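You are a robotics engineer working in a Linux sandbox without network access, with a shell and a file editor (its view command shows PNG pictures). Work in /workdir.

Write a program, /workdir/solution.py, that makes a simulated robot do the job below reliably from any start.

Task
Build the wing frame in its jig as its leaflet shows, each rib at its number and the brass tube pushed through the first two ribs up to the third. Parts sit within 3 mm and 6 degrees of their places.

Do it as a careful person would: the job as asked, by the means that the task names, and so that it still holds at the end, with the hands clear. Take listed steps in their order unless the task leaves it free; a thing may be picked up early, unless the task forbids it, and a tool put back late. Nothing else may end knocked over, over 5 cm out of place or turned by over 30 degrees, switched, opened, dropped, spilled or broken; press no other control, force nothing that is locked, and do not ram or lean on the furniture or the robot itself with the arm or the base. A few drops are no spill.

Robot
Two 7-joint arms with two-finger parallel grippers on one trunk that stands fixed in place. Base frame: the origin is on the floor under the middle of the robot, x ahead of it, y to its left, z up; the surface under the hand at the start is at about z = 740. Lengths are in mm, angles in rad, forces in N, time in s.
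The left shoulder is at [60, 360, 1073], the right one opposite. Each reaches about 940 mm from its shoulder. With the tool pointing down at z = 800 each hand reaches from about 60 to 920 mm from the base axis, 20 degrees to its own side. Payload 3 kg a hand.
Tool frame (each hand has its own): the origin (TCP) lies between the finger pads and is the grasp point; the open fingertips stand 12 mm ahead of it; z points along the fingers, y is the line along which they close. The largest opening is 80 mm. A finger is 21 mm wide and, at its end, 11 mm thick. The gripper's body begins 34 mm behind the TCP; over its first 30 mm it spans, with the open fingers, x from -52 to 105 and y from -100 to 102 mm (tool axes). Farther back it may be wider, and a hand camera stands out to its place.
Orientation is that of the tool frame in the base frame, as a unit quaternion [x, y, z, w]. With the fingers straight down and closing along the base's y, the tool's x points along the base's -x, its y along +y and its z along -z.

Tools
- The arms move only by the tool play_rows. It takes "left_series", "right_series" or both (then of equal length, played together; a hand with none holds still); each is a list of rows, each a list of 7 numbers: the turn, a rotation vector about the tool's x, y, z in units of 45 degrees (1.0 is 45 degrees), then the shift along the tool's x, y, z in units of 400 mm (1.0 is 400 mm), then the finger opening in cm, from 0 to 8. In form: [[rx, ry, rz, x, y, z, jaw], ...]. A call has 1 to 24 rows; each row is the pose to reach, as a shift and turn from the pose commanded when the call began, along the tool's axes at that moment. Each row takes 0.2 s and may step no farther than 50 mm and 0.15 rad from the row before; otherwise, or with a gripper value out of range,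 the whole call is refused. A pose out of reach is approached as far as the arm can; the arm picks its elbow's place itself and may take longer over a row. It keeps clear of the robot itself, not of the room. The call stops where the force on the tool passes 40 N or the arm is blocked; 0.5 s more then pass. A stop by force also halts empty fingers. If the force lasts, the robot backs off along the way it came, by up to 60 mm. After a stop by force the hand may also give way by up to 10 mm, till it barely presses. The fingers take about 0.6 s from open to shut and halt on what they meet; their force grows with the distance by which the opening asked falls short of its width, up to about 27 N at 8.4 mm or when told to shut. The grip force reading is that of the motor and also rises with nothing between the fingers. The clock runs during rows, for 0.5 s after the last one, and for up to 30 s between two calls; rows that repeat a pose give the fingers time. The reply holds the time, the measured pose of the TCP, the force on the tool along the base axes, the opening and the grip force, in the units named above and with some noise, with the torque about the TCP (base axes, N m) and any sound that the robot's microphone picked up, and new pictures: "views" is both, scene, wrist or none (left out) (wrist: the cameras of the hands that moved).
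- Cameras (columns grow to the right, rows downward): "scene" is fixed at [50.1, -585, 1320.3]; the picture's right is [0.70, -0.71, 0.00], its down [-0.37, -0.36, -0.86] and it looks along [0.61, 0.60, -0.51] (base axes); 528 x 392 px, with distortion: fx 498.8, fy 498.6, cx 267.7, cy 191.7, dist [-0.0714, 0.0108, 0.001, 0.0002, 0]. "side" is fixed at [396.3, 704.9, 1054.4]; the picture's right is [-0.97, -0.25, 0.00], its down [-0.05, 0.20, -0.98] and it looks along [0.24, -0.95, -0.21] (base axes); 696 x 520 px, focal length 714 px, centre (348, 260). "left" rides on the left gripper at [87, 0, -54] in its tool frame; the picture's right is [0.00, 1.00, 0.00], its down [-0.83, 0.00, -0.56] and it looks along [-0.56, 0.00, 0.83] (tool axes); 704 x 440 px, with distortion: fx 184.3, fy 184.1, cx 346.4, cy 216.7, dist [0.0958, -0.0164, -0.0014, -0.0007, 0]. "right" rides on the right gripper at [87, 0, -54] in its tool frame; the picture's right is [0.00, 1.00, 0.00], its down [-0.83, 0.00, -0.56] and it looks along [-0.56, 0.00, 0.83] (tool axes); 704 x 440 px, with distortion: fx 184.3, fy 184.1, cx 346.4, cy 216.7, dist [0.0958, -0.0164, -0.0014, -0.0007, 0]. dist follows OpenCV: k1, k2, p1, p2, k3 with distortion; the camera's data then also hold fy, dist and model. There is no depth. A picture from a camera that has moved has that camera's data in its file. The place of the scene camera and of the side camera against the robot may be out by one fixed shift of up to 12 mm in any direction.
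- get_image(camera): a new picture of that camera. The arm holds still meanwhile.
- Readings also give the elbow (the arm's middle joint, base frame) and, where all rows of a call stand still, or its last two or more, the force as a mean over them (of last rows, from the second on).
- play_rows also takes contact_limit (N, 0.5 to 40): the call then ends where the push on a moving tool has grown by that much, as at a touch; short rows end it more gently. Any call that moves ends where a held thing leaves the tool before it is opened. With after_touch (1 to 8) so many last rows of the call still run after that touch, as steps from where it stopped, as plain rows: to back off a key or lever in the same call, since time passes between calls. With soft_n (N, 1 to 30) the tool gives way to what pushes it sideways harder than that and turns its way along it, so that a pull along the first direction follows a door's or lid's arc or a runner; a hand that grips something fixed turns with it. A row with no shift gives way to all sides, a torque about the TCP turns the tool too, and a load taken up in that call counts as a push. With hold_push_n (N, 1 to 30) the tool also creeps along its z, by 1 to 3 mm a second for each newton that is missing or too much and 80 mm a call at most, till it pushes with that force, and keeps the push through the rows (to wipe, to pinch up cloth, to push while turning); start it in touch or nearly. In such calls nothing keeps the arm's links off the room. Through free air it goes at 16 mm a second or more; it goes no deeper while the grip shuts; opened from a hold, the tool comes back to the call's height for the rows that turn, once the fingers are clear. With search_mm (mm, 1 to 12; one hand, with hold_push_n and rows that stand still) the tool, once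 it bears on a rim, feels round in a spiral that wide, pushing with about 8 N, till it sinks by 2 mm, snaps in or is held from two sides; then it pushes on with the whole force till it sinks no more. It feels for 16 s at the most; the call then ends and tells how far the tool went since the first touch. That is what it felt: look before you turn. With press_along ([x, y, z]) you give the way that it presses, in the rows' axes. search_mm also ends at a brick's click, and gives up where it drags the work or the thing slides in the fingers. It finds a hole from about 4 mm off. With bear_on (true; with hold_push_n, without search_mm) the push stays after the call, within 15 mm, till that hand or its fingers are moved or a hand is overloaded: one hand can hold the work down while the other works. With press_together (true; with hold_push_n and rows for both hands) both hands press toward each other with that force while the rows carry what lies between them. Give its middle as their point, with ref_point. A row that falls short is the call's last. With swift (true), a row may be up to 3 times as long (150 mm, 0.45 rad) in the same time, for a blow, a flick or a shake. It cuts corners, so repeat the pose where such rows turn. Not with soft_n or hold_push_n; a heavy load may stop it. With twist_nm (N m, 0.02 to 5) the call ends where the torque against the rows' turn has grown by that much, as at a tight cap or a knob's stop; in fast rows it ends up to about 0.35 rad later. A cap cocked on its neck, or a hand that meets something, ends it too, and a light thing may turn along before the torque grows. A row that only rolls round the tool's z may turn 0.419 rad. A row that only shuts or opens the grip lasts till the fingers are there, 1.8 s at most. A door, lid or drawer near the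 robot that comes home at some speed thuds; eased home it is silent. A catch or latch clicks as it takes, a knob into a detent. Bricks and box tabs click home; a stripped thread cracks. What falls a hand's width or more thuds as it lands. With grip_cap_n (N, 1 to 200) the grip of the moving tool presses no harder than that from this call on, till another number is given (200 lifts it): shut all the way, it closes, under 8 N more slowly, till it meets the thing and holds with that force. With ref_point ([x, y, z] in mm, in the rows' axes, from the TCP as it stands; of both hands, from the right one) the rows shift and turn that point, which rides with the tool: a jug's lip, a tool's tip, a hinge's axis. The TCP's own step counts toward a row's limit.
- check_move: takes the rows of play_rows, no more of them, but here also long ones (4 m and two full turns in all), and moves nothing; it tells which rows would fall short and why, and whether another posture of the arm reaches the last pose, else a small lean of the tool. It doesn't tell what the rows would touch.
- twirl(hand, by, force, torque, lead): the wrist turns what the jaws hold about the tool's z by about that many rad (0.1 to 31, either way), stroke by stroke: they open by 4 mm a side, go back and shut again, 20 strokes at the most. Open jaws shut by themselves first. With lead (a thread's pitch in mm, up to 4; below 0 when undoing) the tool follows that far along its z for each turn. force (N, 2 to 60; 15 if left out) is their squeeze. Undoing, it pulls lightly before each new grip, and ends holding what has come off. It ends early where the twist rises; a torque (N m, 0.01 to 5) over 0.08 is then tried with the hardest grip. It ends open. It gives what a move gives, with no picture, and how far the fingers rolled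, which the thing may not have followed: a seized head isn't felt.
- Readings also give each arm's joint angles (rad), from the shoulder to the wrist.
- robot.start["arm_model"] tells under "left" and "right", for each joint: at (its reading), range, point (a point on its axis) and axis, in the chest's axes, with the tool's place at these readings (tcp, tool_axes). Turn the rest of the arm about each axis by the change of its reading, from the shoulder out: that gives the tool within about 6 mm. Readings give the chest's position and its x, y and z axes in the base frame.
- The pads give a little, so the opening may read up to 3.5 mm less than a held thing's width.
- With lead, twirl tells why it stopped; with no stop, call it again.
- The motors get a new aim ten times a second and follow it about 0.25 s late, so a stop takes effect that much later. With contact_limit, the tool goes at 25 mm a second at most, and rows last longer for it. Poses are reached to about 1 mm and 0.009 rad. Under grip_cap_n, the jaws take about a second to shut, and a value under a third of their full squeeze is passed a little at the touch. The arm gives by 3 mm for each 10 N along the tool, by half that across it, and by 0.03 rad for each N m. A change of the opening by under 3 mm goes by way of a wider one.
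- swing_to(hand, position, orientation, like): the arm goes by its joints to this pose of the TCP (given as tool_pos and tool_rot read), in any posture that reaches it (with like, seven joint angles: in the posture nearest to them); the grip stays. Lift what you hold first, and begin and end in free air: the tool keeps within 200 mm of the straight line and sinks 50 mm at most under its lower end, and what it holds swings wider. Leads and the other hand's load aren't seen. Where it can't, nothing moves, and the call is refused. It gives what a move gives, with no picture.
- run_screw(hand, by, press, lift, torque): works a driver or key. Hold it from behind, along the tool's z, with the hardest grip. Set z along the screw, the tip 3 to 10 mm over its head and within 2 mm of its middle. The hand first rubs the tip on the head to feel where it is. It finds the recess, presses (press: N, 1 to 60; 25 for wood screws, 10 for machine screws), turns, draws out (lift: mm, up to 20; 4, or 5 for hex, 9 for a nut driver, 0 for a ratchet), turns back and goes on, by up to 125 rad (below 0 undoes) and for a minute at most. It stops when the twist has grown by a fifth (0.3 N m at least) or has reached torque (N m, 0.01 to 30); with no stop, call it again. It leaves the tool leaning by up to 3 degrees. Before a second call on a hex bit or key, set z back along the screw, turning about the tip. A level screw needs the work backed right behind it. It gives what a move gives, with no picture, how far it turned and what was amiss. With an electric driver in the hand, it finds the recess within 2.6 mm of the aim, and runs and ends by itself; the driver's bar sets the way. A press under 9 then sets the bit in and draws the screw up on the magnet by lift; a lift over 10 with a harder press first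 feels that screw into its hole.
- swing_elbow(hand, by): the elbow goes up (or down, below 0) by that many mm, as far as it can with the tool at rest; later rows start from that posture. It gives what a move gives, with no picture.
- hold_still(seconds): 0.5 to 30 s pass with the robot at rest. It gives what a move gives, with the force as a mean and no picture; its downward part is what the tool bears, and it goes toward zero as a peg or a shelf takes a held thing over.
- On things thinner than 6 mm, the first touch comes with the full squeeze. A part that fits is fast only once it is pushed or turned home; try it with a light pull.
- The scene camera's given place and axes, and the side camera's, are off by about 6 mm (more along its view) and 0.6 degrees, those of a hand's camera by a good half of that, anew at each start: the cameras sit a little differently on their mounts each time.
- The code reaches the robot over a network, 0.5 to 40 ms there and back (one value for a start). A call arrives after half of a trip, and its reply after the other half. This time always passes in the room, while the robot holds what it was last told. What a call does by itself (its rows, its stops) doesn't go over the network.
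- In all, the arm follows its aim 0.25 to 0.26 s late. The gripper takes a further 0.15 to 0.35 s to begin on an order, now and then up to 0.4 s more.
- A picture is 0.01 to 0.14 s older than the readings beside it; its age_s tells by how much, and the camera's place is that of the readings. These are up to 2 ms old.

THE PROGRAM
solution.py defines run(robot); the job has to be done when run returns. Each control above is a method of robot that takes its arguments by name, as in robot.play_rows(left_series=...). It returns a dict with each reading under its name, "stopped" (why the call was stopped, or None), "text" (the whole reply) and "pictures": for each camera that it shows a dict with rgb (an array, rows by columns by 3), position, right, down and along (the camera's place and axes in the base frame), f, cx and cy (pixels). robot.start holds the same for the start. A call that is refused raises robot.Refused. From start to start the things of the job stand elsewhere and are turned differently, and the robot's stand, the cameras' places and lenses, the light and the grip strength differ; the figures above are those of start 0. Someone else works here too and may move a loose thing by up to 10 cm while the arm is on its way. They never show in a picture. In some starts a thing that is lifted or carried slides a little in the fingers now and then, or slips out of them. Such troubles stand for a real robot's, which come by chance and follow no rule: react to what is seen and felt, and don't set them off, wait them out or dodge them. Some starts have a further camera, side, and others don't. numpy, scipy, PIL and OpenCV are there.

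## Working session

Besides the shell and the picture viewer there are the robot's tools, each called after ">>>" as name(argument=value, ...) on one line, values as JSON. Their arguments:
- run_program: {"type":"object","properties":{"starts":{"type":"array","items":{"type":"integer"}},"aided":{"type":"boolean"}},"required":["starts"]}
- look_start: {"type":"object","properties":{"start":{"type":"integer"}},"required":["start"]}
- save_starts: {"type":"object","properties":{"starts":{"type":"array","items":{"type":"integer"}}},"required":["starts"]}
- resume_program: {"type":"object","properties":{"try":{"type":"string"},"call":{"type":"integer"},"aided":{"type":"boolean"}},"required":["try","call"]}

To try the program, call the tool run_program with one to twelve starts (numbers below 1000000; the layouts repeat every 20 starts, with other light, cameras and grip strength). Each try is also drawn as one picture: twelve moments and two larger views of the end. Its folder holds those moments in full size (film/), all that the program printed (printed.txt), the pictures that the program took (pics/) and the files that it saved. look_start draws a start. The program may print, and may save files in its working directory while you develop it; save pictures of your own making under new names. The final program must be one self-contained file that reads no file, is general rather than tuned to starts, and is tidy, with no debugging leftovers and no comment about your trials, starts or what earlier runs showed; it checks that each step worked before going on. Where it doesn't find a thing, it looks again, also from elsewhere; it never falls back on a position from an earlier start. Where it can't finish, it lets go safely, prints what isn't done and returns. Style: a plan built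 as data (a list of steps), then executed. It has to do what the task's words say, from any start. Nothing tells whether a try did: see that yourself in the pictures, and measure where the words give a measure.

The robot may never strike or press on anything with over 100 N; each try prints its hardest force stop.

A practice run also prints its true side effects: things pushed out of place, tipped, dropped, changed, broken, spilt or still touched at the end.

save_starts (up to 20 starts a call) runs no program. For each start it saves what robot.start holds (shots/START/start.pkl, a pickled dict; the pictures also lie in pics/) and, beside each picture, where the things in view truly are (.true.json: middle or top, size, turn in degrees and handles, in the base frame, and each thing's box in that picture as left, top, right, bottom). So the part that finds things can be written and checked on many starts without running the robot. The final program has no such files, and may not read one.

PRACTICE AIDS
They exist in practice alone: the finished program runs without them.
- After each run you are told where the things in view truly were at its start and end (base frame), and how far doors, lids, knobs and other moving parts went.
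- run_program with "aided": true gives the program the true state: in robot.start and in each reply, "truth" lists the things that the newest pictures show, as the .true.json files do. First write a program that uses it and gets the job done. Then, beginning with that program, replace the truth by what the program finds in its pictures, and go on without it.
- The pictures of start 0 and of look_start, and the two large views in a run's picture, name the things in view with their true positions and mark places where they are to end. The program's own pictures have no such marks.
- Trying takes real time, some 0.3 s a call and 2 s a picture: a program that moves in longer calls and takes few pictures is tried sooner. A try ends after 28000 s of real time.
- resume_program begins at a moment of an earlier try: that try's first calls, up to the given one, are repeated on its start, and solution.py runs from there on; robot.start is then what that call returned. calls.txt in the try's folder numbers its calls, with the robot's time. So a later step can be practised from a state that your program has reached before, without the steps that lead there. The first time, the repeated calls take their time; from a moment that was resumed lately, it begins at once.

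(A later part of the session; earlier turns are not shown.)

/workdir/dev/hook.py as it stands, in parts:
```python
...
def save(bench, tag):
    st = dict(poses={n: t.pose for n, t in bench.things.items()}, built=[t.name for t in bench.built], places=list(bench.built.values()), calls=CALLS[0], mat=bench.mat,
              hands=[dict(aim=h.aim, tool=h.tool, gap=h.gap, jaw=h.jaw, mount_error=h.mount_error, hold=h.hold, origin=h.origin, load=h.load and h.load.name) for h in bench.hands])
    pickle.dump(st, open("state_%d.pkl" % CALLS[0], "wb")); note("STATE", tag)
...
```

>>> run_program(starts=[140,141,142,143,144,145,146,147,148,149])

```text
start 140: the program ran to its end; ended at 1402 s after 974 calls; force stops 0; side effects: none; picture: runs/051_start140/film.png
truly, at the start (base frame, mm): wing jig middle [575.0, -191.0, 763.0], turned -83.0 degrees; first rib middle [638.0, 95.0, 762.0], turned -6.0 degrees; second rib middle [733.0, 83.0, 762.0], turned -6.0 degrees; third rib middle [574.0, 97.0, 762.0], turned -6.0 degrees; fourth rib middle [669.0, 86.0, 762.0], turned -6.0 degrees; fifth rib middle [542.0, 96.0, 762.0], turned -6.0 degrees; sixth rib middle [701.0, 78.0, 762.0], turned -6.0 degrees; seventh rib middle [605.0, 86.0, 762.0], turned -6.0 degrees; spruce spar middle [750.0, -170.0, 761.0], turned -90.0 degrees; spruce spar middle [773.0, -170.0, 761.0], turned -90.0 degrees; balsa leading edge middle [796.0, -170.0, 763.0], turned -90.0 degrees; balsa trailing edge middle [823.0, -170.0, 761.0], turned -90.0 degrees; brass joiner tube middle [727.0, -170.0, 762.0], turned -90.0 degrees; balsa tip block middle [796.0, 156.0, 750.0], turned 8.0 degrees; rib holder middle [637.0, 80.0, 749.0], turned -6.0 degrees; brass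 nose weight middle [530.0, -470.0, 752.0], turned -90.0 degrees
truly, at the end (base frame, mm): wing jig middle [575.0, -191.0, 763.0], turned -83.0 degrees; first rib middle [552.0, -33.0, 777.0], turned -83.0 degrees; second rib middle [555.0, -77.0, 777.0], turned -83.0 degrees; third rib middle [559.0, -120.0, 777.0], turned -83.0 degrees; fourth rib middle [562.0, -164.0, 777.0], turned -83.0 degrees; fifth rib middle [565.0, -208.0, 777.0], turned -83.0 degrees; sixth rib middle [569.0, -252.0, 777.0], turned -83.0 degrees; seventh rib middle [572.0, -296.0, 777.0], turned -83.0 degrees; spruce spar middle [540.0, -179.0, 784.0], turned -83.0 degrees; spruce spar middle [539.0, -178.0, 770.0], turned -83.0 degrees; balsa leading edge middle [505.0, -181.0, 772.0], turned -81.0 degrees; balsa trailing edge middle [624.0, -168.0, 770.0], turned -91.0 degrees; brass joiner tube middle [548.0, -69.0, 775.0], turned -84.0 degrees; balsa tip block middle [579.0, -337.0, 777.0], turned -83.0 degrees; green outer wing middle [530.0, -613.0, 763.0], turned -90.0 degrees; blue canopy middle [659.0, -545.0, 751.0], turned -90.0 degrees
truly, parts that move: brown mailer lid turns from 90 (shut) to 0 (open) degrees: -0 at the start, -0 to -0 on the way, -0 at the end; brown mailer tuck flap turns from 90 (shut) to 0 (open) degrees: -0 at the start, -0 to -0 on the way, -0 at the end
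The wing frame is built.

start 141: the program ran to its end; ended at 1441 s after 983 calls; force stops 0; side effects: none; picture: runs/051_start141/film.png
truly, at the start (base frame, mm): wing jig middle [639.0, -70.0, 763.0], turned -90.0 degrees; first rib middle [638.0, 231.0, 762.0], turned -8.0 degrees; second rib middle [733.0, 216.0, 762.0], turned -8.0 degrees; third rib middle [574.0, 236.0, 762.0], turned -8.0 degrees; fourth rib middle [669.0, 221.0, 762.0], turned -8.0 degrees; fifth rib middle [542.0, 237.0, 762.0], turned -8.0 degrees; sixth rib middle [700.0, 212.0, 762.0], turned -8.0 degrees; seventh rib middle [605.0, 224.0, 762.0], turned -8.0 degrees; spruce spar middle [800.0, -70.0, 761.0], turned -90.0 degrees; spruce spar middle [823.0, -70.0, 761.0], turned -90.0 degrees; balsa leading edge middle [846.0, -70.0, 763.0], turned -90.0 degrees; balsa trailing edge middle [873.0, -70.0, 761.0], turned -90.0 degrees; brass joiner tube middle [755.0, -15.0, 744.0], turned 91.0 degrees; balsa tip block middle [823.0, 250.0, 750.0], turned 17.0 degrees; brass nose weight middle [580.0, -370.0, 752.0], turned -90.0 degrees; yellow flight battery middle [655.0, -370.0, 752.0], turned -86.0 degrees
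truly, at the end (base frame, mm): wing jig middle [639.0, -70.0, 763.0], turned -90.0 degrees; first rib middle [635.0, 90.0, 777.0], turned -90.0 degrees; second rib middle [633.0, 46.0, 777.0], turned -90.0 degrees; third rib middle [631.0, 2.0, 777.0], turned -90.0 degrees; fourth rib middle [629.0, -42.0, 777.0], turned -90.0 degrees; fifth rib middle [627.0, -86.0, 777.0], turned -90.0 degrees; sixth rib middle [625.0, -130.0, 777.0], turned -90.0 degrees; seventh rib middle [623.0, -174.0, 777.0], turned -90.0 degrees; spruce spar middle [605.0, -54.0, 784.0], turned -90.0 degrees; spruce spar middle [605.0, -53.0, 770.0], turned -90.0 degrees; balsa leading edge middle [570.0, -52.0, 772.0], turned -87.0 degrees; balsa trailing edge middle [690.0, -53.0, 770.0], turned -98.0 degrees; brass joiner tube middle [627.0, 54.0, 775.0], turned 90.0 degrees; balsa tip block middle [626.0, -216.0, 777.0], turned -90.0 degrees; green outer wing middle [580.0, -513.0, 763.0], turned -90.0 degrees; green wing's holder middle [580.0, -525.0, 749.0], turned -90.0 degrees
truly, parts that move: brown mailer right lid wing turns from 90 (shut) to 0 (open) degrees: 0 at the start, 0 to 0 on the way, 0 at the end; brown mailer right back ear turns from 90 (shut) to 0 (open) degrees: 0 at the start, 0 to 0 on the way, 0 at the end
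The wing frame is built.

start 142: the program ran to its end; ended at 1360 s after 960 calls; force stops 0; side effects: none; picture: runs/051_start142/film.png
truly, at the start (base frame, mm): wing jig middle [539.0, -220.0, 763.0], turned -90.0 degrees; first rib middle [542.0, 94.0, 762.0], turned -16.0 degrees; second rib middle [634.0, 66.0, 762.0], turned -16.0 degrees; third rib middle [479.0, 107.0, 762.0], turned -16.0 degrees; fourth rib middle [571.0, 79.0, 762.0], turned -16.0 degrees; fifth rib middle [447.0, 112.0, 762.0], turned -16.0 degrees; sixth rib middle [601.0, 67.0, 762.0], turned -16.0 degrees; seventh rib middle [508.0, 91.0, 762.0], turned -16.0 degrees; spruce spar middle [700.0, -220.0, 761.0], turned -90.0 degrees; spruce spar middle [723.0, -220.0, 761.0], turned -90.0 degrees; balsa leading edge middle [746.0, -220.0, 763.0], turned -90.0 degrees; balsa trailing edge middle [773.0, -220.0, 761.0], turned -90.0 degrees; brass joiner tube middle [677.0, -220.0, 762.0], turned -90.0 degrees; balsa tip block middle [721.0, 39.0, 750.0], turned -15.0 degrees; rib holder middle [538.0, 79.0, 749.0], turned -16.0 degrees; red spares carton middle [585.0, 313.0, 748.0], turned -95.0 degrees
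truly, at the end (base frame, mm): wing jig middle [539.0, -220.0, 763.0], turned -90.0 degrees; first rib middle [534.0, -60.0, 777.0], turned -90.0 degrees; second rib middle [533.0, -104.0, 777.0], turned -90.0 degrees; third rib middle [530.0, -148.0, 777.0], turned -90.0 degrees; fourth rib middle [528.0, -192.0, 777.0], turned -90.0 degrees; fifth rib middle [526.0, -236.0, 777.0], turned -90.0 degrees; sixth rib middle [524.0, -280.0, 777.0], turned -90.0 degrees; seventh rib middle [522.0, -324.0, 777.0], turned -90.0 degrees; spruce spar middle [504.0, -204.0, 784.0], turned -90.0 degrees; spruce spar middle [505.0, -203.0, 770.0], turned -90.0 degrees; balsa leading edge middle [471.0, -203.0, 772.0], turned -87.0 degrees; balsa trailing edge middle [590.0, -203.0, 770.0], turned -98.0 degrees; brass joiner tube middle [527.0, -96.0, 775.0], turned -90.0 degrees; balsa tip block middle [526.0, -366.0, 777.0], turned -89.0 degrees; blue canopy middle [609.0, -595.0, 751.0], turned -90.0 degrees; yellow flight battery middle [555.0, -520.0, 752.0], turned -86.0 degrees
truly, parts that move: brown mailer tuck flap turns from 90 (shut) to 0 (open) degrees: -0 at the start, -0 to -0 on the way, -0 at the end; brown mailer lid turns from 90 (shut) to 0 (open) degrees: -0 at the start, -0 to -0 on the way, -0 at the end; brown mailer right lid wing turns from 90 (shut) to 0 (open) degrees: 0 at the start, 0 to 0 on the way, 0 at the end
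The wing frame is built.

start 143: the program ran to its end; ended at 1433 s after 969 calls; force stops 0; side effects: none; picture: runs/051_start143/film.png
truly, at the start (base frame, mm): wing jig middle [639.0, -120.0, 763.0], turned -90.0 degrees; first rib middle [646.0, 199.0, 762.0], turned -10.0 degrees; second rib middle [740.0, 180.0, 762.0], turned -10.0 degrees; third rib middle [582.0, 206.0, 762.0], turned -10.0 degrees; fourth rib middle [676.0, 187.0, 762.0], turned -10.0 degrees; fifth rib middle [550.0, 208.0, 762.0], turned -10.0 degrees; sixth rib middle [707.0, 177.0, 762.0], turned -10.0 degrees; seventh rib middle [612.0, 193.0, 762.0], turned -10.0 degrees; spruce spar middle [785.0, -108.0, 761.0], turned -90.0 degrees; spruce spar middle [808.0, -108.0, 761.0], turned -90.0 degrees; balsa leading edge middle [831.0, -109.0, 763.0], turned -90.0 degrees; balsa trailing edge middle [858.0, -109.0, 761.0], turned -90.0 degrees; brass joiner tube middle [762.0, -108.0, 762.0], turned -90.0 degrees; balsa tip block middle [809.0, 211.0, 750.0], turned 21.0 degrees; brass nose weight middle [580.0, -420.0, 752.0], turned -90.0 degrees; yellow flight battery middle [655.0, -420.0, 752.0], turned -86.0 degrees
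truly, at the end (base frame, mm): wing jig middle [639.0, -120.0, 763.0], turned -90.0 degrees; first rib middle [635.0, 40.0, 777.0], turned -90.0 degrees; second rib middle [633.0, -4.0, 777.0], turned -90.0 degrees; third rib middle [631.0, -48.0, 777.0], turned -90.0 degrees; fourth rib middle [629.0, -92.0, 777.0], turned -90.0 degrees; fifth rib middle [627.0, -136.0, 777.0], turned -90.0 degrees; sixth rib middle [625.0, -179.0, 777.0], turned -90.0 degrees; seventh rib middle [623.0, -224.0, 777.0], turned -90.0 degrees; spruce spar middle [605.0, -103.0, 784.0], turned -90.0 degrees; spruce spar middle [605.0, -103.0, 770.0], turned -90.0 degrees; balsa leading edge middle [571.0, -102.0, 772.0], turned -87.0 degrees; balsa trailing edge middle [690.0, -103.0, 770.0], turned -98.0 degrees; brass joiner tube middle [628.0, 5.0, 775.0], turned -90.0 degrees; balsa tip block middle [626.0, -266.0, 777.0], turned -89.0 degrees; green outer wing middle [580.0, -563.0, 763.0], turned -90.0 degrees; green wing's holder middle [580.0, -575.0, 749.0], turned -90.0 degrees
truly, parts that move: brown mailer right lid wing turns from 90 (shut) to 0 (open) degrees: 0 at the start, 0 to 0 on the way, 0 at the end; brown mailer right back ear turns from 90 (shut) to 0 (open) degrees: 0 at the start, 0 to 0 on the way, 0 at the end
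The wing frame is built.

start 144: the program ran to its end; ended at 1556 s after 1062 calls; force stops 0; side effects: none; picture: runs/051_start144/film.png
truly, at the start (base frame, mm): wing jig middle [539.0, -170.0, 763.0], turned -90.0 degrees; first rib middle [550.0, 170.0, 762.0], turned 9.0 degrees; second rib middle [645.0, 184.0, 762.0], turned 9.0 degrees; third rib middle [488.0, 156.0, 762.0], turned 9.0 degrees; fourth rib middle [583.0, 169.0, 762.0], turned 9.0 degrees; fifth rib middle [457.0, 146.0, 762.0], turned 9.0 degrees; sixth rib middle [615.0, 171.0, 762.0], turned 9.0 degrees; seventh rib middle [521.0, 153.0, 762.0], turned 9.0 degrees; spruce spar middle [696.0, -176.0, 761.0], turned -88.0 degrees; spruce spar middle [719.0, -175.0, 761.0], turned -88.0 degrees; balsa leading edge middle [742.0, -175.0, 763.0], turned -88.0 degrees; balsa trailing edge middle [769.0, -174.0, 761.0], turned -88.0 degrees; brass joiner tube middle [673.0, -177.0, 762.0], turned -88.0 degrees; balsa tip block middle [738.0, 90.0, 750.0], turned -13.0 degrees; rib holder middle [553.0, 155.0, 749.0], turned 9.0 degrees; blue spares carton middle [510.0, 368.0, 748.0], turned -84.0 degrees
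truly, at the end (base frame, mm): wing jig middle [539.0, -170.0, 763.0], turned -90.0 degrees; first rib middle [535.0, -10.0, 777.0], turned -90.0 degrees; second rib middle [533.0, -54.0, 777.0], turned -90.0 degrees; third rib middle [531.0, -97.0, 777.0], turned -90.0 degrees; fourth rib middle [529.0, -141.0, 777.0], turned -90.0 degrees; fifth rib middle [527.0, -186.0, 777.0], turned -90.0 degrees; sixth rib middle [525.0, -230.0, 777.0], turned -90.0 degrees; seventh rib middle [523.0, -274.0, 777.0], turned -90.0 degrees; spruce spar middle [505.0, -154.0, 784.0], turned -90.0 degrees; spruce spar middle [505.0, -153.0, 770.0], turned -90.0 degrees; balsa leading edge middle [471.0, -152.0, 772.0], turned -87.0 degrees; balsa trailing edge middle [590.0, -153.0, 770.0], turned -98.0 degrees; brass joiner tube middle [527.0, -45.0, 775.0], turned -90.0 degrees; balsa tip block middle [526.0, -316.0, 777.0], turned -90.0 degrees; grey motor pod middle [704.0, -605.0, 775.0], turned -90.0 degrees; blue canopy middle [609.0, -545.0, 751.0], turned -90.0 degrees
truly, parts that move: brown mailer tuck flap turns from 90 (shut) to 0 (open) degrees: -0 at the start, -0 to -0 on the way, -0 at the end; brown mailer lid turns from 90 (shut) to 0 (open) degrees: -0 at the start, -0 to -0 on the way, -0 at the end
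feed the tube through ribs 1 and 2: the right hand stopped in row 2 (right hand): the held thing left the tool; the commanded pose is now the measured one
The wing frame is built.

start 145: the program ran to its end; ended at 1600 s after 1092 calls; force stops 0; side effects: none; picture: runs/051_start145/film.png
truly, at the start (base frame, mm): wing jig middle [589.0, -120.0, 763.0], turned -90.0 degrees; first rib middle [618.0, 172.0, 762.0], turned -1.0 degrees; second rib middle [714.0, 168.0, 762.0], turned -1.0 degrees; third rib middle [554.0, 169.0, 762.0], turned -1.0 degrees; fourth rib middle [650.0, 165.0, 762.0], turned -1.0 degrees; fifth rib middle [522.0, 166.0, 762.0], turned -1.0 degrees; sixth rib middle [682.0, 161.0, 762.0], turned -1.0 degrees; seventh rib middle [586.0, 161.0, 762.0], turned -1.0 degrees; spruce spar middle [744.0, -134.0, 761.0], turned -88.0 degrees; spruce spar middle [767.0, -133.0, 761.0], turned -88.0 degrees; balsa leading edge middle [790.0, -132.0, 763.0], turned -88.0 degrees; balsa trailing edge middle [817.0, -131.0, 761.0], turned -88.0 degrees; brass joiner tube middle [721.0, -135.0, 762.0], turned -88.0 degrees; balsa tip block middle [789.0, 216.0, 750.0], turned -2.0 degrees; rib holder middle [618.0, 157.0, 749.0], turned -1.0 degrees; red spares carton middle [635.0, 413.0, 748.0], turned -95.0 degrees
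truly, at the end (base frame, mm): wing jig middle [589.0, -120.0, 763.0], turned -90.0 degrees; first rib middle [584.0, 40.0, 777.0], turned -90.0 degrees; second rib middle [582.0, -4.0, 777.0], turned -90.0 degrees; third rib middle [581.0, -48.0, 777.0], turned -90.0 degrees; fourth rib middle [579.0, -92.0, 777.0], turned -90.0 degrees; fifth rib middle [577.0, -136.0, 777.0], turned -90.0 degrees; sixth rib middle [575.0, -180.0, 777.0], turned -90.0 degrees; seventh rib middle [573.0, -224.0, 777.0], turned -90.0 degrees; spruce spar middle [555.0, -104.0, 784.0], turned -90.0 degrees; spruce spar middle [555.0, -103.0, 770.0], turned -90.0 degrees; balsa leading edge middle [520.0, -103.0, 772.0], turned -87.0 degrees; balsa trailing edge middle [640.0, -103.0, 770.0], turned -98.0 degrees; brass joiner tube middle [576.0, 4.0, 775.0], turned -90.0 degrees; balsa tip block middle [576.0, -266.0, 777.0], turned -90.0 degrees; green outer wing middle [530.0, -563.0, 763.0], turned -90.0 degrees; brown mailer right lid wing middle [585.0, 539.0, 741.0], turned to 0.0 degrees (shut 90.0, open 0.0)
truly, parts that move: brown mailer right lid wing turns from 90 (shut) to 0 (open) degrees: 0 at the start, 0 to 0 on the way, 0 at the end; brown mailer lid turns from 90 (shut) to 0 (open) degrees: -0 at the start, -0 to -0 on the way, -0 at the end
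lay the upper spar: the upper spar is not in its place
The wing frame is built.

start 146: the program ran to its end; ended at 1421 s after 1024 calls; force stops 0; side effects: none; picture: runs/051_start146/film.png
truly, at the start (base frame, mm): wing jig middle [539.0, -70.0, 763.0], turned -90.0 degrees; first rib middle [549.0, 253.0, 762.0], turned 1.0 degrees; second rib middle [645.0, 253.0, 762.0], turned 1.0 degrees; third rib middle [485.0, 248.0, 762.0], turned 1.0 degrees; fourth rib middle [581.0, 247.0, 762.0], turned 1.0 degrees; fifth rib middle [453.0, 243.0, 762.0], turned 1.0 degrees; sixth rib middle [613.0, 244.0, 762.0], turned 1.0 degrees; seventh rib middle [517.0, 240.0, 762.0], turned 1.0 degrees; spruce spar middle [691.0, -51.0, 761.0], turned -92.0 degrees; spruce spar middle [714.0, -52.0, 761.0], turned -92.0 degrees; balsa leading edge middle [737.0, -53.0, 763.0], turned -92.0 degrees; balsa trailing edge middle [764.0, -54.0, 761.0], turned -92.0 degrees; brass joiner tube middle [668.0, -51.0, 762.0], turned -92.0 degrees; balsa tip block middle [720.0, 199.0, 750.0], turned -17.0 degrees; rib holder middle [549.0, 238.0, 749.0], turned 1.0 degrees; yellow flight battery middle [555.0, -370.0, 752.0], turned -86.0 degrees
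truly, at the end (base frame, mm): wing jig middle [539.0, -70.0, 763.0], turned -90.0 degrees; first rib middle [535.0, 90.0, 777.0], turned -90.0 degrees; second rib middle [533.0, 46.0, 777.0], turned -90.0 degrees; third rib middle [530.0, 2.0, 777.0], turned -90.0 degrees; fourth rib middle [528.0, -42.0, 777.0], turned -90.0 degrees; fifth rib middle [526.0, -86.0, 777.0], turned -90.0 degrees; sixth rib middle [524.0, -130.0, 777.0], turned -90.0 degrees; seventh rib middle [522.0, -174.0, 777.0], turned -90.0 degrees; spruce spar middle [505.0, -53.0, 784.0], turned -90.0 degrees; spruce spar middle [505.0, -53.0, 770.0], turned -90.0 degrees; balsa leading edge middle [470.0, -52.0, 772.0], turned -87.0 degrees; balsa trailing edge middle [590.0, -53.0, 770.0], turned -98.0 degrees; brass joiner tube middle [527.0, 54.0, 775.0], turned -89.0 degrees; balsa tip block middle [525.0, -216.0, 777.0], turned -89.0 degrees; grey motor pod middle [704.0, -505.0, 775.0], turned -90.0 degrees; blue fin middle [709.0, -585.0, 782.0], turned -90.0 degrees
truly, parts that move: brown mailer right lid wing turns from 90 (shut) to 0 (open) degrees: 0 at the start, 0 to 0 on the way, 0 at the end
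The wing frame is built.

start 147: the program ran to its end; ended at 1421 s after 990 calls; force stops 0; side effects: none; picture: runs/051_start147/film.png
truly, at the start (base frame, mm): wing jig middle [589.0, -170.0, 763.0], turned -90.0 degrees; first rib middle [608.0, 145.0, 762.0], turned -18.0 degrees; second rib middle [699.0, 114.0, 762.0], turned -18.0 degrees; third rib middle [546.0, 160.0, 762.0], turned -18.0 degrees; fourth rib middle [637.0, 129.0, 762.0], turned -18.0 degrees; fifth rib middle [514.0, 166.0, 762.0], turned -18.0 degrees; sixth rib middle [666.0, 116.0, 762.0], turned -18.0 degrees; seventh rib middle [574.0, 143.0, 762.0], turned -18.0 degrees; spruce spar middle [741.0, -180.0, 761.0], turned -88.0 degrees; spruce spar middle [764.0, -179.0, 761.0], turned -88.0 degrees; balsa leading edge middle [787.0, -178.0, 763.0], turned -88.0 degrees; balsa trailing edge middle [814.0, -177.0, 761.0], turned -88.0 degrees; brass joiner tube middle [718.0, -181.0, 762.0], turned -88.0 degrees; balsa tip block middle [765.0, 101.0, 750.0], turned 9.0 degrees; rib holder middle [604.0, 130.0, 749.0], turned -18.0 degrees; red spares carton middle [635.0, 363.0, 748.0], turned -95.0 degrees
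truly, at the end (base frame, mm): wing jig middle [589.0, -170.0, 763.0], turned -90.0 degrees; first rib middle [584.0, -10.0, 777.0], turned -90.0 degrees; second rib middle [583.0, -53.0, 777.0], turned -90.0 degrees; third rib middle [581.0, -98.0, 777.0], turned -90.0 degrees; fourth rib middle [579.0, -142.0, 777.0], turned -90.0 degrees; fifth rib middle [577.0, -186.0, 777.0], turned -90.0 degrees; sixth rib middle [575.0, -230.0, 777.0], turned -89.0 degrees; seventh rib middle [573.0, -274.0, 777.0], turned -90.0 degrees; spruce spar middle [555.0, -153.0, 784.0], turned -90.0 degrees; spruce spar middle [555.0, -153.0, 770.0], turned -90.0 degrees; balsa leading edge middle [521.0, -152.0, 772.0], turned -87.0 degrees; balsa trailing edge middle [641.0, -153.0, 770.0], turned -98.0 degrees; brass joiner tube middle [576.0, -45.0, 775.0], turned -90.0 degrees; balsa tip block middle [576.0, -316.0, 777.0], turned -90.0 degrees; green outer wing middle [530.0, -613.0, 763.0], turned -90.0 degrees; blue canopy middle [659.0, -545.0, 751.0], turned -90.0 degrees
truly, parts that move: brown mailer lid turns from 90 (shut) to 0 (open) degrees: -0 at the start, -0 to -0 on the way, -0 at the end; brown mailer tuck flap turns from 90 (shut) to 0 (open) degrees: -0 at the start, -0 to -0 on the way, -0 at the end; brown mailer right lid wing turns from 90 (shut) to 0 (open) degrees: 0 at the start, 0 to 0 on the way, 0 at the end
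The wing frame is built.

start 148: the program ran to its end; ended at 1492 s after 1013 calls; force stops 0; side effects: none; picture: runs/051_start148/film.png
truly, at the start (base frame, mm): wing jig middle [589.0, -120.0, 763.0], turned -90.0 degrees; first rib middle [614.0, 204.0, 762.0], turned 4.0 degrees; second rib middle [710.0, 208.0, 762.0], turned 4.0 degrees; third rib middle [551.0, 196.0, 762.0], turned 4.0 degrees; fourth rib middle [647.0, 200.0, 762.0], turned 4.0 degrees; fifth rib middle [519.0, 189.0, 762.0], turned 4.0 degrees; sixth rib middle [679.0, 198.0, 762.0], turned 4.0 degrees; seventh rib middle [583.0, 190.0, 762.0], turned 4.0 degrees; spruce spar middle [741.0, -101.0, 761.0], turned -90.0 degrees; spruce spar middle [764.0, -101.0, 761.0], turned -90.0 degrees; balsa leading edge middle [787.0, -101.0, 763.0], turned -90.0 degrees; balsa trailing edge middle [814.0, -101.0, 761.0], turned -90.0 degrees; brass joiner tube middle [718.0, -80.0, 760.0], turned 87.0 degrees; balsa tip block middle [793.0, 183.0, 750.0], turned 3.0 degrees; rib holder middle [615.0, 189.0, 749.0], turned 4.0 degrees; blue spares carton middle [560.0, 418.0, 748.0], turned -84.0 degrees
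truly, at the end (base frame, mm): wing jig middle [589.0, -120.0, 763.0], turned -90.0 degrees; first rib middle [585.0, 40.0, 777.0], turned -90.0 degrees; second rib middle [583.0, -4.0, 777.0], turned -90.0 degrees; third rib middle [580.0, -48.0, 777.0], turned -90.0 degrees; fourth rib middle [579.0, -92.0, 777.0], turned -90.0 degrees; fifth rib middle [577.0, -136.0, 777.0], turned -90.0 degrees; sixth rib middle [575.0, -180.0, 777.0], turned -90.0 degrees; seventh rib middle [573.0, -224.0, 777.0], turned -90.0 degrees; spruce spar middle [555.0, -104.0, 784.0], turned -90.0 degrees; spruce spar middle [555.0, -103.0, 770.0], turned -90.0 degrees; balsa leading edge middle [520.0, -102.0, 772.0], turned -87.0 degrees; balsa trailing edge middle [640.0, -103.0, 770.0], turned -98.0 degrees; brass joiner tube middle [577.0, 5.0, 775.0], turned 90.0 degrees; balsa tip block middle [576.0, -266.0, 777.0], turned -90.0 degrees; green outer wing middle [530.0, -563.0, 763.0], turned -90.0 degrees; grey motor pod middle [754.0, -555.0, 775.0], turned -90.0 degrees
truly, parts that move: brown mailer right lid wing turns from 90 (shut) to 0 (open) degrees: 0 at the start, 0 to 0 on the way, 0 at the end; brown mailer lid turns from 90 (shut) to 0 (open) degrees: -0 at the start, -0 to -0 on the way, -0 at the end
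The wing frame is built.

start 149: the program ran to its end; ended at 1492 s after 1056 calls; force stops 0; side effects: none; picture: runs/051_start149/film.png
truly, at the start (base frame, mm): wing jig middle [589.0, -220.0, 763.0], turned -90.0 degrees; first rib middle [589.0, 89.0, 762.0], turned 15.0 degrees; second rib middle [682.0, 113.0, 762.0], turned 15.0 degrees; third rib middle [529.0, 69.0, 762.0], turned 15.0 degrees; fourth rib middle [622.0, 92.0, 762.0], turned 15.0 degrees; fifth rib middle [499.0, 56.0, 762.0], turned 15.0 degrees; sixth rib middle [654.0, 97.0, 762.0], turned 15.0 degrees; seventh rib middle [562.0, 69.0, 762.0], turned 15.0 degrees; spruce spar middle [750.0, -220.0, 761.0], turned -90.0 degrees; spruce spar middle [773.0, -220.0, 761.0], turned -90.0 degrees; balsa leading edge middle [796.0, -220.0, 763.0], turned -90.0 degrees; balsa trailing edge middle [823.0, -220.0, 761.0], turned -90.0 degrees; brass joiner tube middle [727.0, -220.0, 762.0], turned -90.0 degrees; balsa tip block middle [780.0, 89.0, 750.0], turned 21.0 degrees; brass nose weight middle [530.0, -520.0, 752.0], turned -90.0 degrees; rib holder middle [593.0, 75.0, 749.0], turned 15.0 degrees
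truly, at the end (base frame, mm): wing jig middle [589.0, -220.0, 763.0], turned -90.0 degrees; first rib middle [585.0, -60.0, 777.0], turned -90.0 degrees; second rib middle [583.0, -104.0, 777.0], turned -91.0 degrees; third rib middle [581.0, -148.0, 777.0], turned -90.0 degrees; fourth rib middle [579.0, -192.0, 777.0], turned -90.0 degrees; fifth rib middle [577.0, -236.0, 777.0], turned -90.0 degrees; sixth rib middle [575.0, -280.0, 777.0], turned -90.0 degrees; seventh rib middle [573.0, -324.0, 777.0], turned -90.0 degrees; spruce spar middle [555.0, -204.0, 784.0], turned -90.0 degrees; spruce spar middle [555.0, -203.0, 770.0], turned -90.0 degrees; balsa leading edge middle [521.0, -202.0, 772.0], turned -87.0 degrees; balsa trailing edge middle [641.0, -203.0, 770.0], turned -98.0 degrees; brass joiner tube middle [578.0, -96.0, 775.0], turned -90.0 degrees; balsa tip block middle [575.0, -366.0, 777.0], turned -90.0 degrees; yellow flight battery middle [605.0, -520.0, 752.0], turned -86.0 degrees; blue canopy middle [659.0, -595.0, 751.0], turned -90.0 degrees
truly, parts that move: brown mailer lid turns from 90 (shut) to 0 (open) degrees: -0 at the start, -0 to -0 on the way, -0 at the end; brown mailer tuck flap turns from 90 (shut) to 0 (open) degrees: -0 at the start, -0 to -0 on the way, -0 at the end; brown mailer right lid wing turns from 90 (shut) to 0 (open) degrees: 0 at the start, 0 to 0 on the way, 0 at the end
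The wing frame is built.
```

View /workdir/runs/051_start145/film.png

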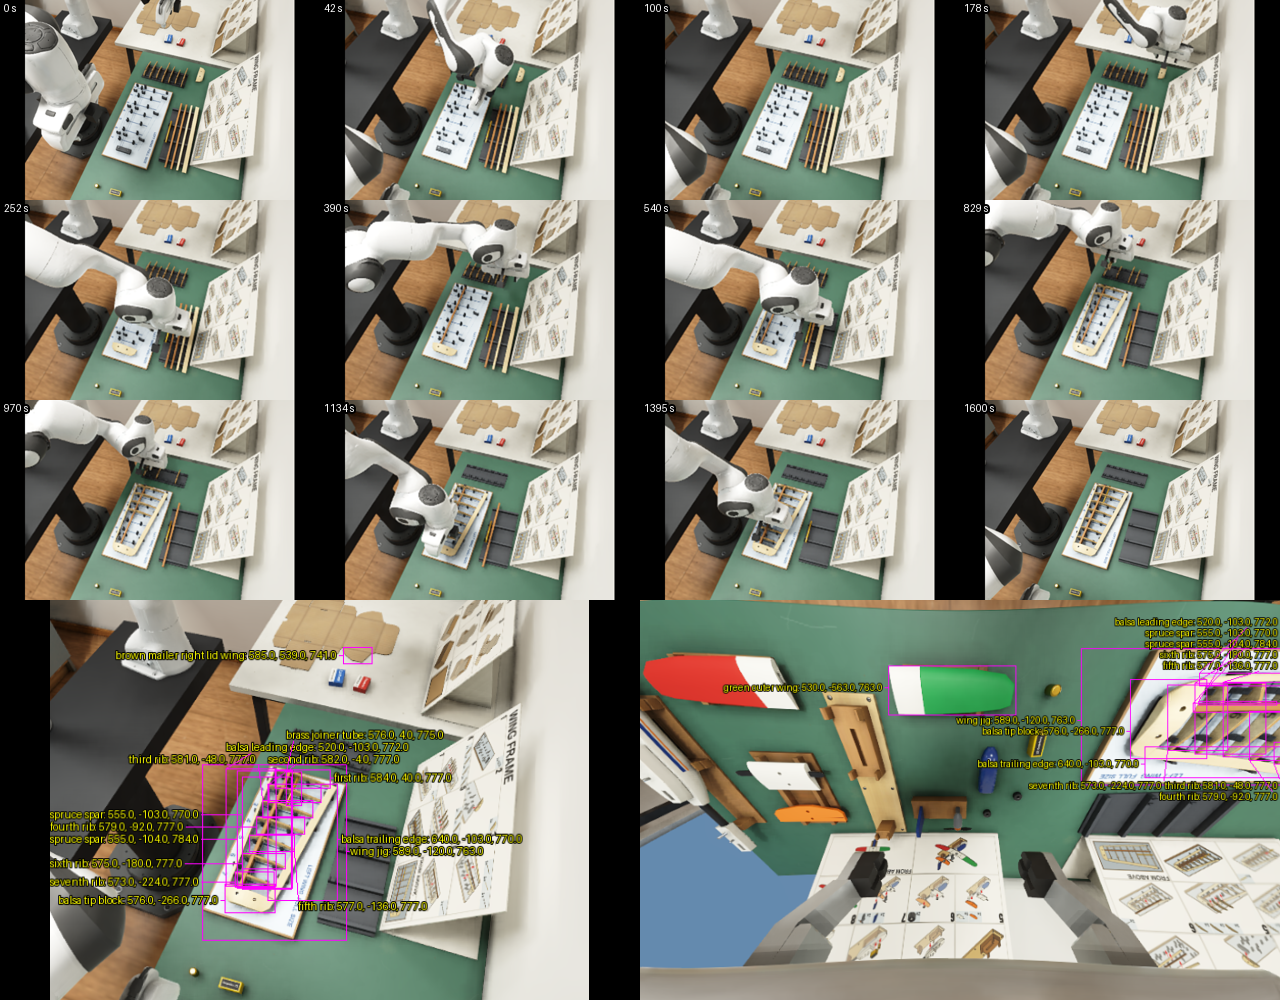

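```bash
cd /workdir; ls runs/051_start145/pics | tail -130 | grep png | tr '\n' ' '; echo; grep -n -E 'upper spar' runs/048_start137/log.txt | cut -c1-200 | tail -30; grep -n -E 'poke|slid|levelled|pressed|PLACED|SETBACK' runs/048_start137/log.txt | cut -c1-200 | tail -32
```

```text
532_left.png 534_left.png 553_left.png 573_left.png 576_left.png 583_right.png 585_right.png 587_right.png 589_right.png 604_right.png 623_right.png 625_right.png 630_left.png 632_left.png 635_left.png 637_left.png 660_left.png 671_left.png 673_left.png 680_right.png 682_right.png 684_right.png 686_right.png 715_right.png 730_right.png 750_right.png 753_right.png 758_left.png 760_left.png 762_left.png 764_left.png 772_left.png 793_left.png 795_left.png 802_right.png 804_right.png 806_right.png 808_right.png 839_right.png 862_right.png 864_right.png 867_right.png 869_right.png 872_right.png 875_right.png 878_right.png 881_right.png 904_right.png 921_right.png 923_right.png 926_right.png 929_right.png 935_right.png 937_right.png 939_right.png 945_left.png 947_left.png 949_left.png 955_right.png 957_right.png 959_right.png 961_right.png 964_right.png 967_right.png 994_right.png 
39: 164 #51 fit upper spar 6 0.94 [694.11 -149.87 758.01 | 0.00 -0.00 88.46]
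40: 164 #51 found upper spar 0.94 [694.11 -149.87 758.01 | 0.00 -0.00 88.46]
114: 394 #141 fit upper spar 5 0.97 [693.78 -149.43 758.91 | 0.00 0.00 88.41]
148: 543 #242 fit upper spar 5 0.97 [694.08 -149.44 758.03 | 0.00 -0.00 88.39]
173: 640 #304 last look upper spar 0.96 136 [0.17 0.36 -0.02 | -0.00 0.00 0.03]
358:1471 #838 STATE lay the upper spar
359:1471 #838 STEP lay the upper spar 0
360:1473 #838 route upper spar 10.73 R x-98 z9.5 l8 r0 o20 c11 None
361:1498 #849 fit upper spar 5 0.94 [685.18 -148.85 758.61 | 0.00 0.00 88.28]
364:1500 #849 route upper spar 10.73 R x-98 z9.5 l8 r0 o20 c11 None
365:1509 #852 last look upper spar 0.96 136 [-0.39 -0.01 -0.09 | -0.00 0.00 0.04]
366:1534 #876 gripped upper spar 6.90 8.00 (0.02 -0.23 0.49) (0.17 -0.14 -0.21)
367:1536 #877 STATE seat upper spar
369:1543 #880 HOLD upper spar 0.92 -1.15 6.90
386:1608 #915 PLACED upper spar 0.94 [-1.13 -0.63 4.70 | -0.08 -2.08 -0.21] (1.23 1.16 10.03)
387:1608 #915 SETBACK the upper spar is not in its place 
398:1652 #935 spot upper spar 0.00 [696.06 -164.84 758.00 | 0.00 -0.00 91.01]
399:1653 #935 fit upper spar 6 0.00 [696.06 -164.84 758.00 | 0.00 -0.00 91.01]
400:1653 #935 fit upper spar 6 0.93 [505.63 -153.99 785.02 | -0.07 -2.02 89.83]
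401:1653 #935 found upper spar 0.93 [505.63 -153.99 785.02 | -0.07 -2.02 89.83]
412:1656 #935 STEP lay the upper spar 1
413:1656 #935 route upper spar 3.33 R x-56 z9.5 l0 r0 o20 c3 None
415:1682 #949 fit upper spar 5 0.94 [505.46 -154.36 785.16 | -0.07 -2.02 89.79]
416:1683 #949 route upper spar 3.33 R x-56 z9.5 l0 r0 o20 c3 None
417:1688 #952 last look upper spar 0.91 51 [-0.17 -0.16 -0.04 | -0.00 -0.00 -0.03]
418:1705 #976 gripped upper spar 6.40 8.00 (0.04 1.25 0.13) (-0.02 0.22 -0.07)
419:1708 #977 STATE seat upper spar
421:1712 #979 HOLD upper spar 0.85 -1.21 6.40
435:1773 #1011 PLACED upper spar 0.94 [-1.03 0.33 0.08 | 0.22 -0.10 0.13] (1.03 0.66 0.34)
473:1972 #1115 PLACED upper spar 0.96 [0.06 -0.09 0.26 | 0.18 -0.05 0.09] (0.06 0.32 0.40)
314:1258 #700 poke 0 0 14 [0.90 0.00 -1.62 | 0.04 0.15 0.04] (-0.24 -0.68 4.31)
316:1271 #706 PLACED rib 5 0.92 [-0.18 0.17 0.21 | -0.17 0.14 0.19] (0.18 0.40 0.28)
333:1353 #760 poke 0 0 14 [-0.19 -0.52 0.63 | 0.27 0.37 0.30] (-0.37 -0.13 3.86)
335:1363 #766 PLACED rib 6 0.93 [-0.28 -0.11 0.23 | -0.16 -0.02 0.13] (0.29 0.17 0.25)
354:1451 #829 poke 0 0 14 [0.28 -0.42 0.25 | -0.08 0.23 0.25] (-0.65 -0.32 4.99)
357:1471 #838 PLACED rib 7 0.89 [-0.45 -0.07 0.22 | -0.29 0.35 0.50] (0.46 0.45 0.37)
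377:1572 #898 poke 0 0 11 [-0.43 -0.88 1.31 | 0.02 0.12 0.05] (-0.01 0.49 4.90)
381:1582 #902 slid True [-148.30 -0.82 0.80 | 0.02 -2.06 0.05] (2.35 0.56 0.83)
382:1585 #903 levelled [-1.09 -1.13 2.39 | 0.02 -0.60 -0.03] (1.10 0.50 3.70)
384:1588 #904 pressed [-1.19 -1.08 2.29 | -0.14 -0.60 -0.04] (1.00 -0.14 3.92)
386:1608 #915 PLACED upper spar 0.94 [-1.13 -0.63 4.70 | -0.08 -2.08 -0.21] (1.23 1.16 10.03)
387:1608 #915 SETBACK the upper spar is not in its place 
426:1735 #994 poke 0 0 11 [-0.76 -0.76 -0.52 | -0.08 0.46 -0.06] (-0.12 0.94 4.47)
430:1744 #998 slid True [-149.02 -0.74 0.45 | -0.08 -1.56 0.02] (2.98 0.44 0.45)
431:1748 #999 levelled [-2.03 0.07 0.06 | 0.08 0.06 0.26] (2.90 0.20 0.50)
433:1751 #1000 pressed [-1.93 -0.03 0.06 | 0.08 0.06 0.26] (0.71 0.99 3.97)
435:1773 #1011 PLACED upper spar 0.94 [-1.03 0.33 0.08 | 0.22 -0.10 0.13] (1.03 0.66 0.34)
451:1889 #1068 PLACED tube 0.81 [-1.28 0.15 -0.35 | 0.01 0.39 0.20] (1.29 0.32 0.69)
457:1931 #1094 PLACED tube 0.95 [0.09 -0.21 0.03 | -0.00 0.02 -0.02] (0.09 0.22 0.05)
462:1967 #1115 PLACED tip block 0.93 [-0.04 -0.33 -0.14 | -0.16 -0.22 0.31] (0.04 0.60 0.33)
463:1968 #1115 PLACED lower spar 0.94 [-0.12 -0.05 -0.03 | 0.38 -0.07 0.23] (0.12 0.65 0.20)
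464:1968 #1115 PLACED leading edge 0.97 [0.95 0.13 0.17 | 0.48 -0.05 0.22] (0.95 0.69 0.30)
465:1968 #1115 PLACED trailing edge 0.91 [-0.61 -0.08 0.53 | -0.27 -0.32 0.30] (0.61 0.86 1.36)
466:1969 #1115 PLACED rib 1 0.91 [-0.00 -0.40 0.72 | 0.75 -0.20 0.16] (0.00 0.51 1.05)
467:1969 #1115 PLACED rib 2 0.97 [0.02 -0.16 0.35 | -0.38 -0.11 -0.12] (0.02 0.34 0.52)
468:1970 #1115 PLACED rib 3 0.96 [0.04 0.18 0.32 | -0.54 -0.12 -0.09] (0.04 0.23 0.50)
469:1970 #1115 PLACED rib 4 0.95 [-0.02 0.52 0.18 | 0.27 -0.18 -0.09] (0.02 0.57 0.43)
470:1970 #1115 PLACED rib 5 0.94 [0.20 0.50 0.19 | 0.08 -0.08 -0.07] (0.20 0.53 0.29)
471:1971 #1115 PLACED rib 6 0.96 [0.01 0.30 0.03 | -0.18 -0.30 -0.11] (0.01 0.35 0.37)
472:1971 #1115 PLACED rib 7 0.93 [0.02 0.44 -0.02 | -0.11 -0.11 0.03] (0.02 0.48 0.09)
473:1972 #1115 PLACED upper spar 0.96 [0.06 -0.09 0.26 | 0.18 -0.05 0.09] (0.06 0.32 0.40)
474:1972 #1115 PLACED tube 0.94 [0.68 -0.09 -0.37 | -0.00 -0.08 0.01] (0.68 0.10 0.44)
```

```bash
cd /workdir; python - <<'E'
from PIL import Image
import glob
d='runs/051_start145/pics/'
fs=[d+n for n in ('904_right.png','921_right.png','923_right.png','926_right.png','929_right.png','955_right.png')]
W=Image.new('RGB',(704*2,440*3))
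for i,f in enumerate(fs): W.paste(Image.open(f),(704*(i%2),440*(i//2)))
W.save('pics/o.png')
E
cat runs/051_start144/printed.txt; ls runs/051_start144/pics | grep png | sort -n | tail -45 | tr '\n' ' '
```

```text
feed the tube through ribs 1 and 2: the right hand stopped in row 2 (right hand): the held thing left the tool; the commanded pose is now the measured one
The wing frame is built.
868_right.png 871_right.png 873_right.png 875_right.png 878_right.png 881_right.png 885_right.png 896_right.png 922_right.png 924_right.png 927_right.png 930_right.png 934_right.png 936_right.png 938_right.png 940_right.png 972_right.png 974_right.png 976_right.png 983_left.png 985_left.png 987_left.png 992_right.png 994_right.png 996_right.png 998_right.png 1000_right.png 1003_right.png 1005_right.png 1007_right.png 1009_right.png 1031_right.png 1069_right.png 1071_right.png 1096_left.png 1098_left.png 1103_right.png 1105_right.png 1107_right.png 1109_right.png 1111_right.png 1113_right.png 1115_right.png 1117_right.png 1119_right.png 
```

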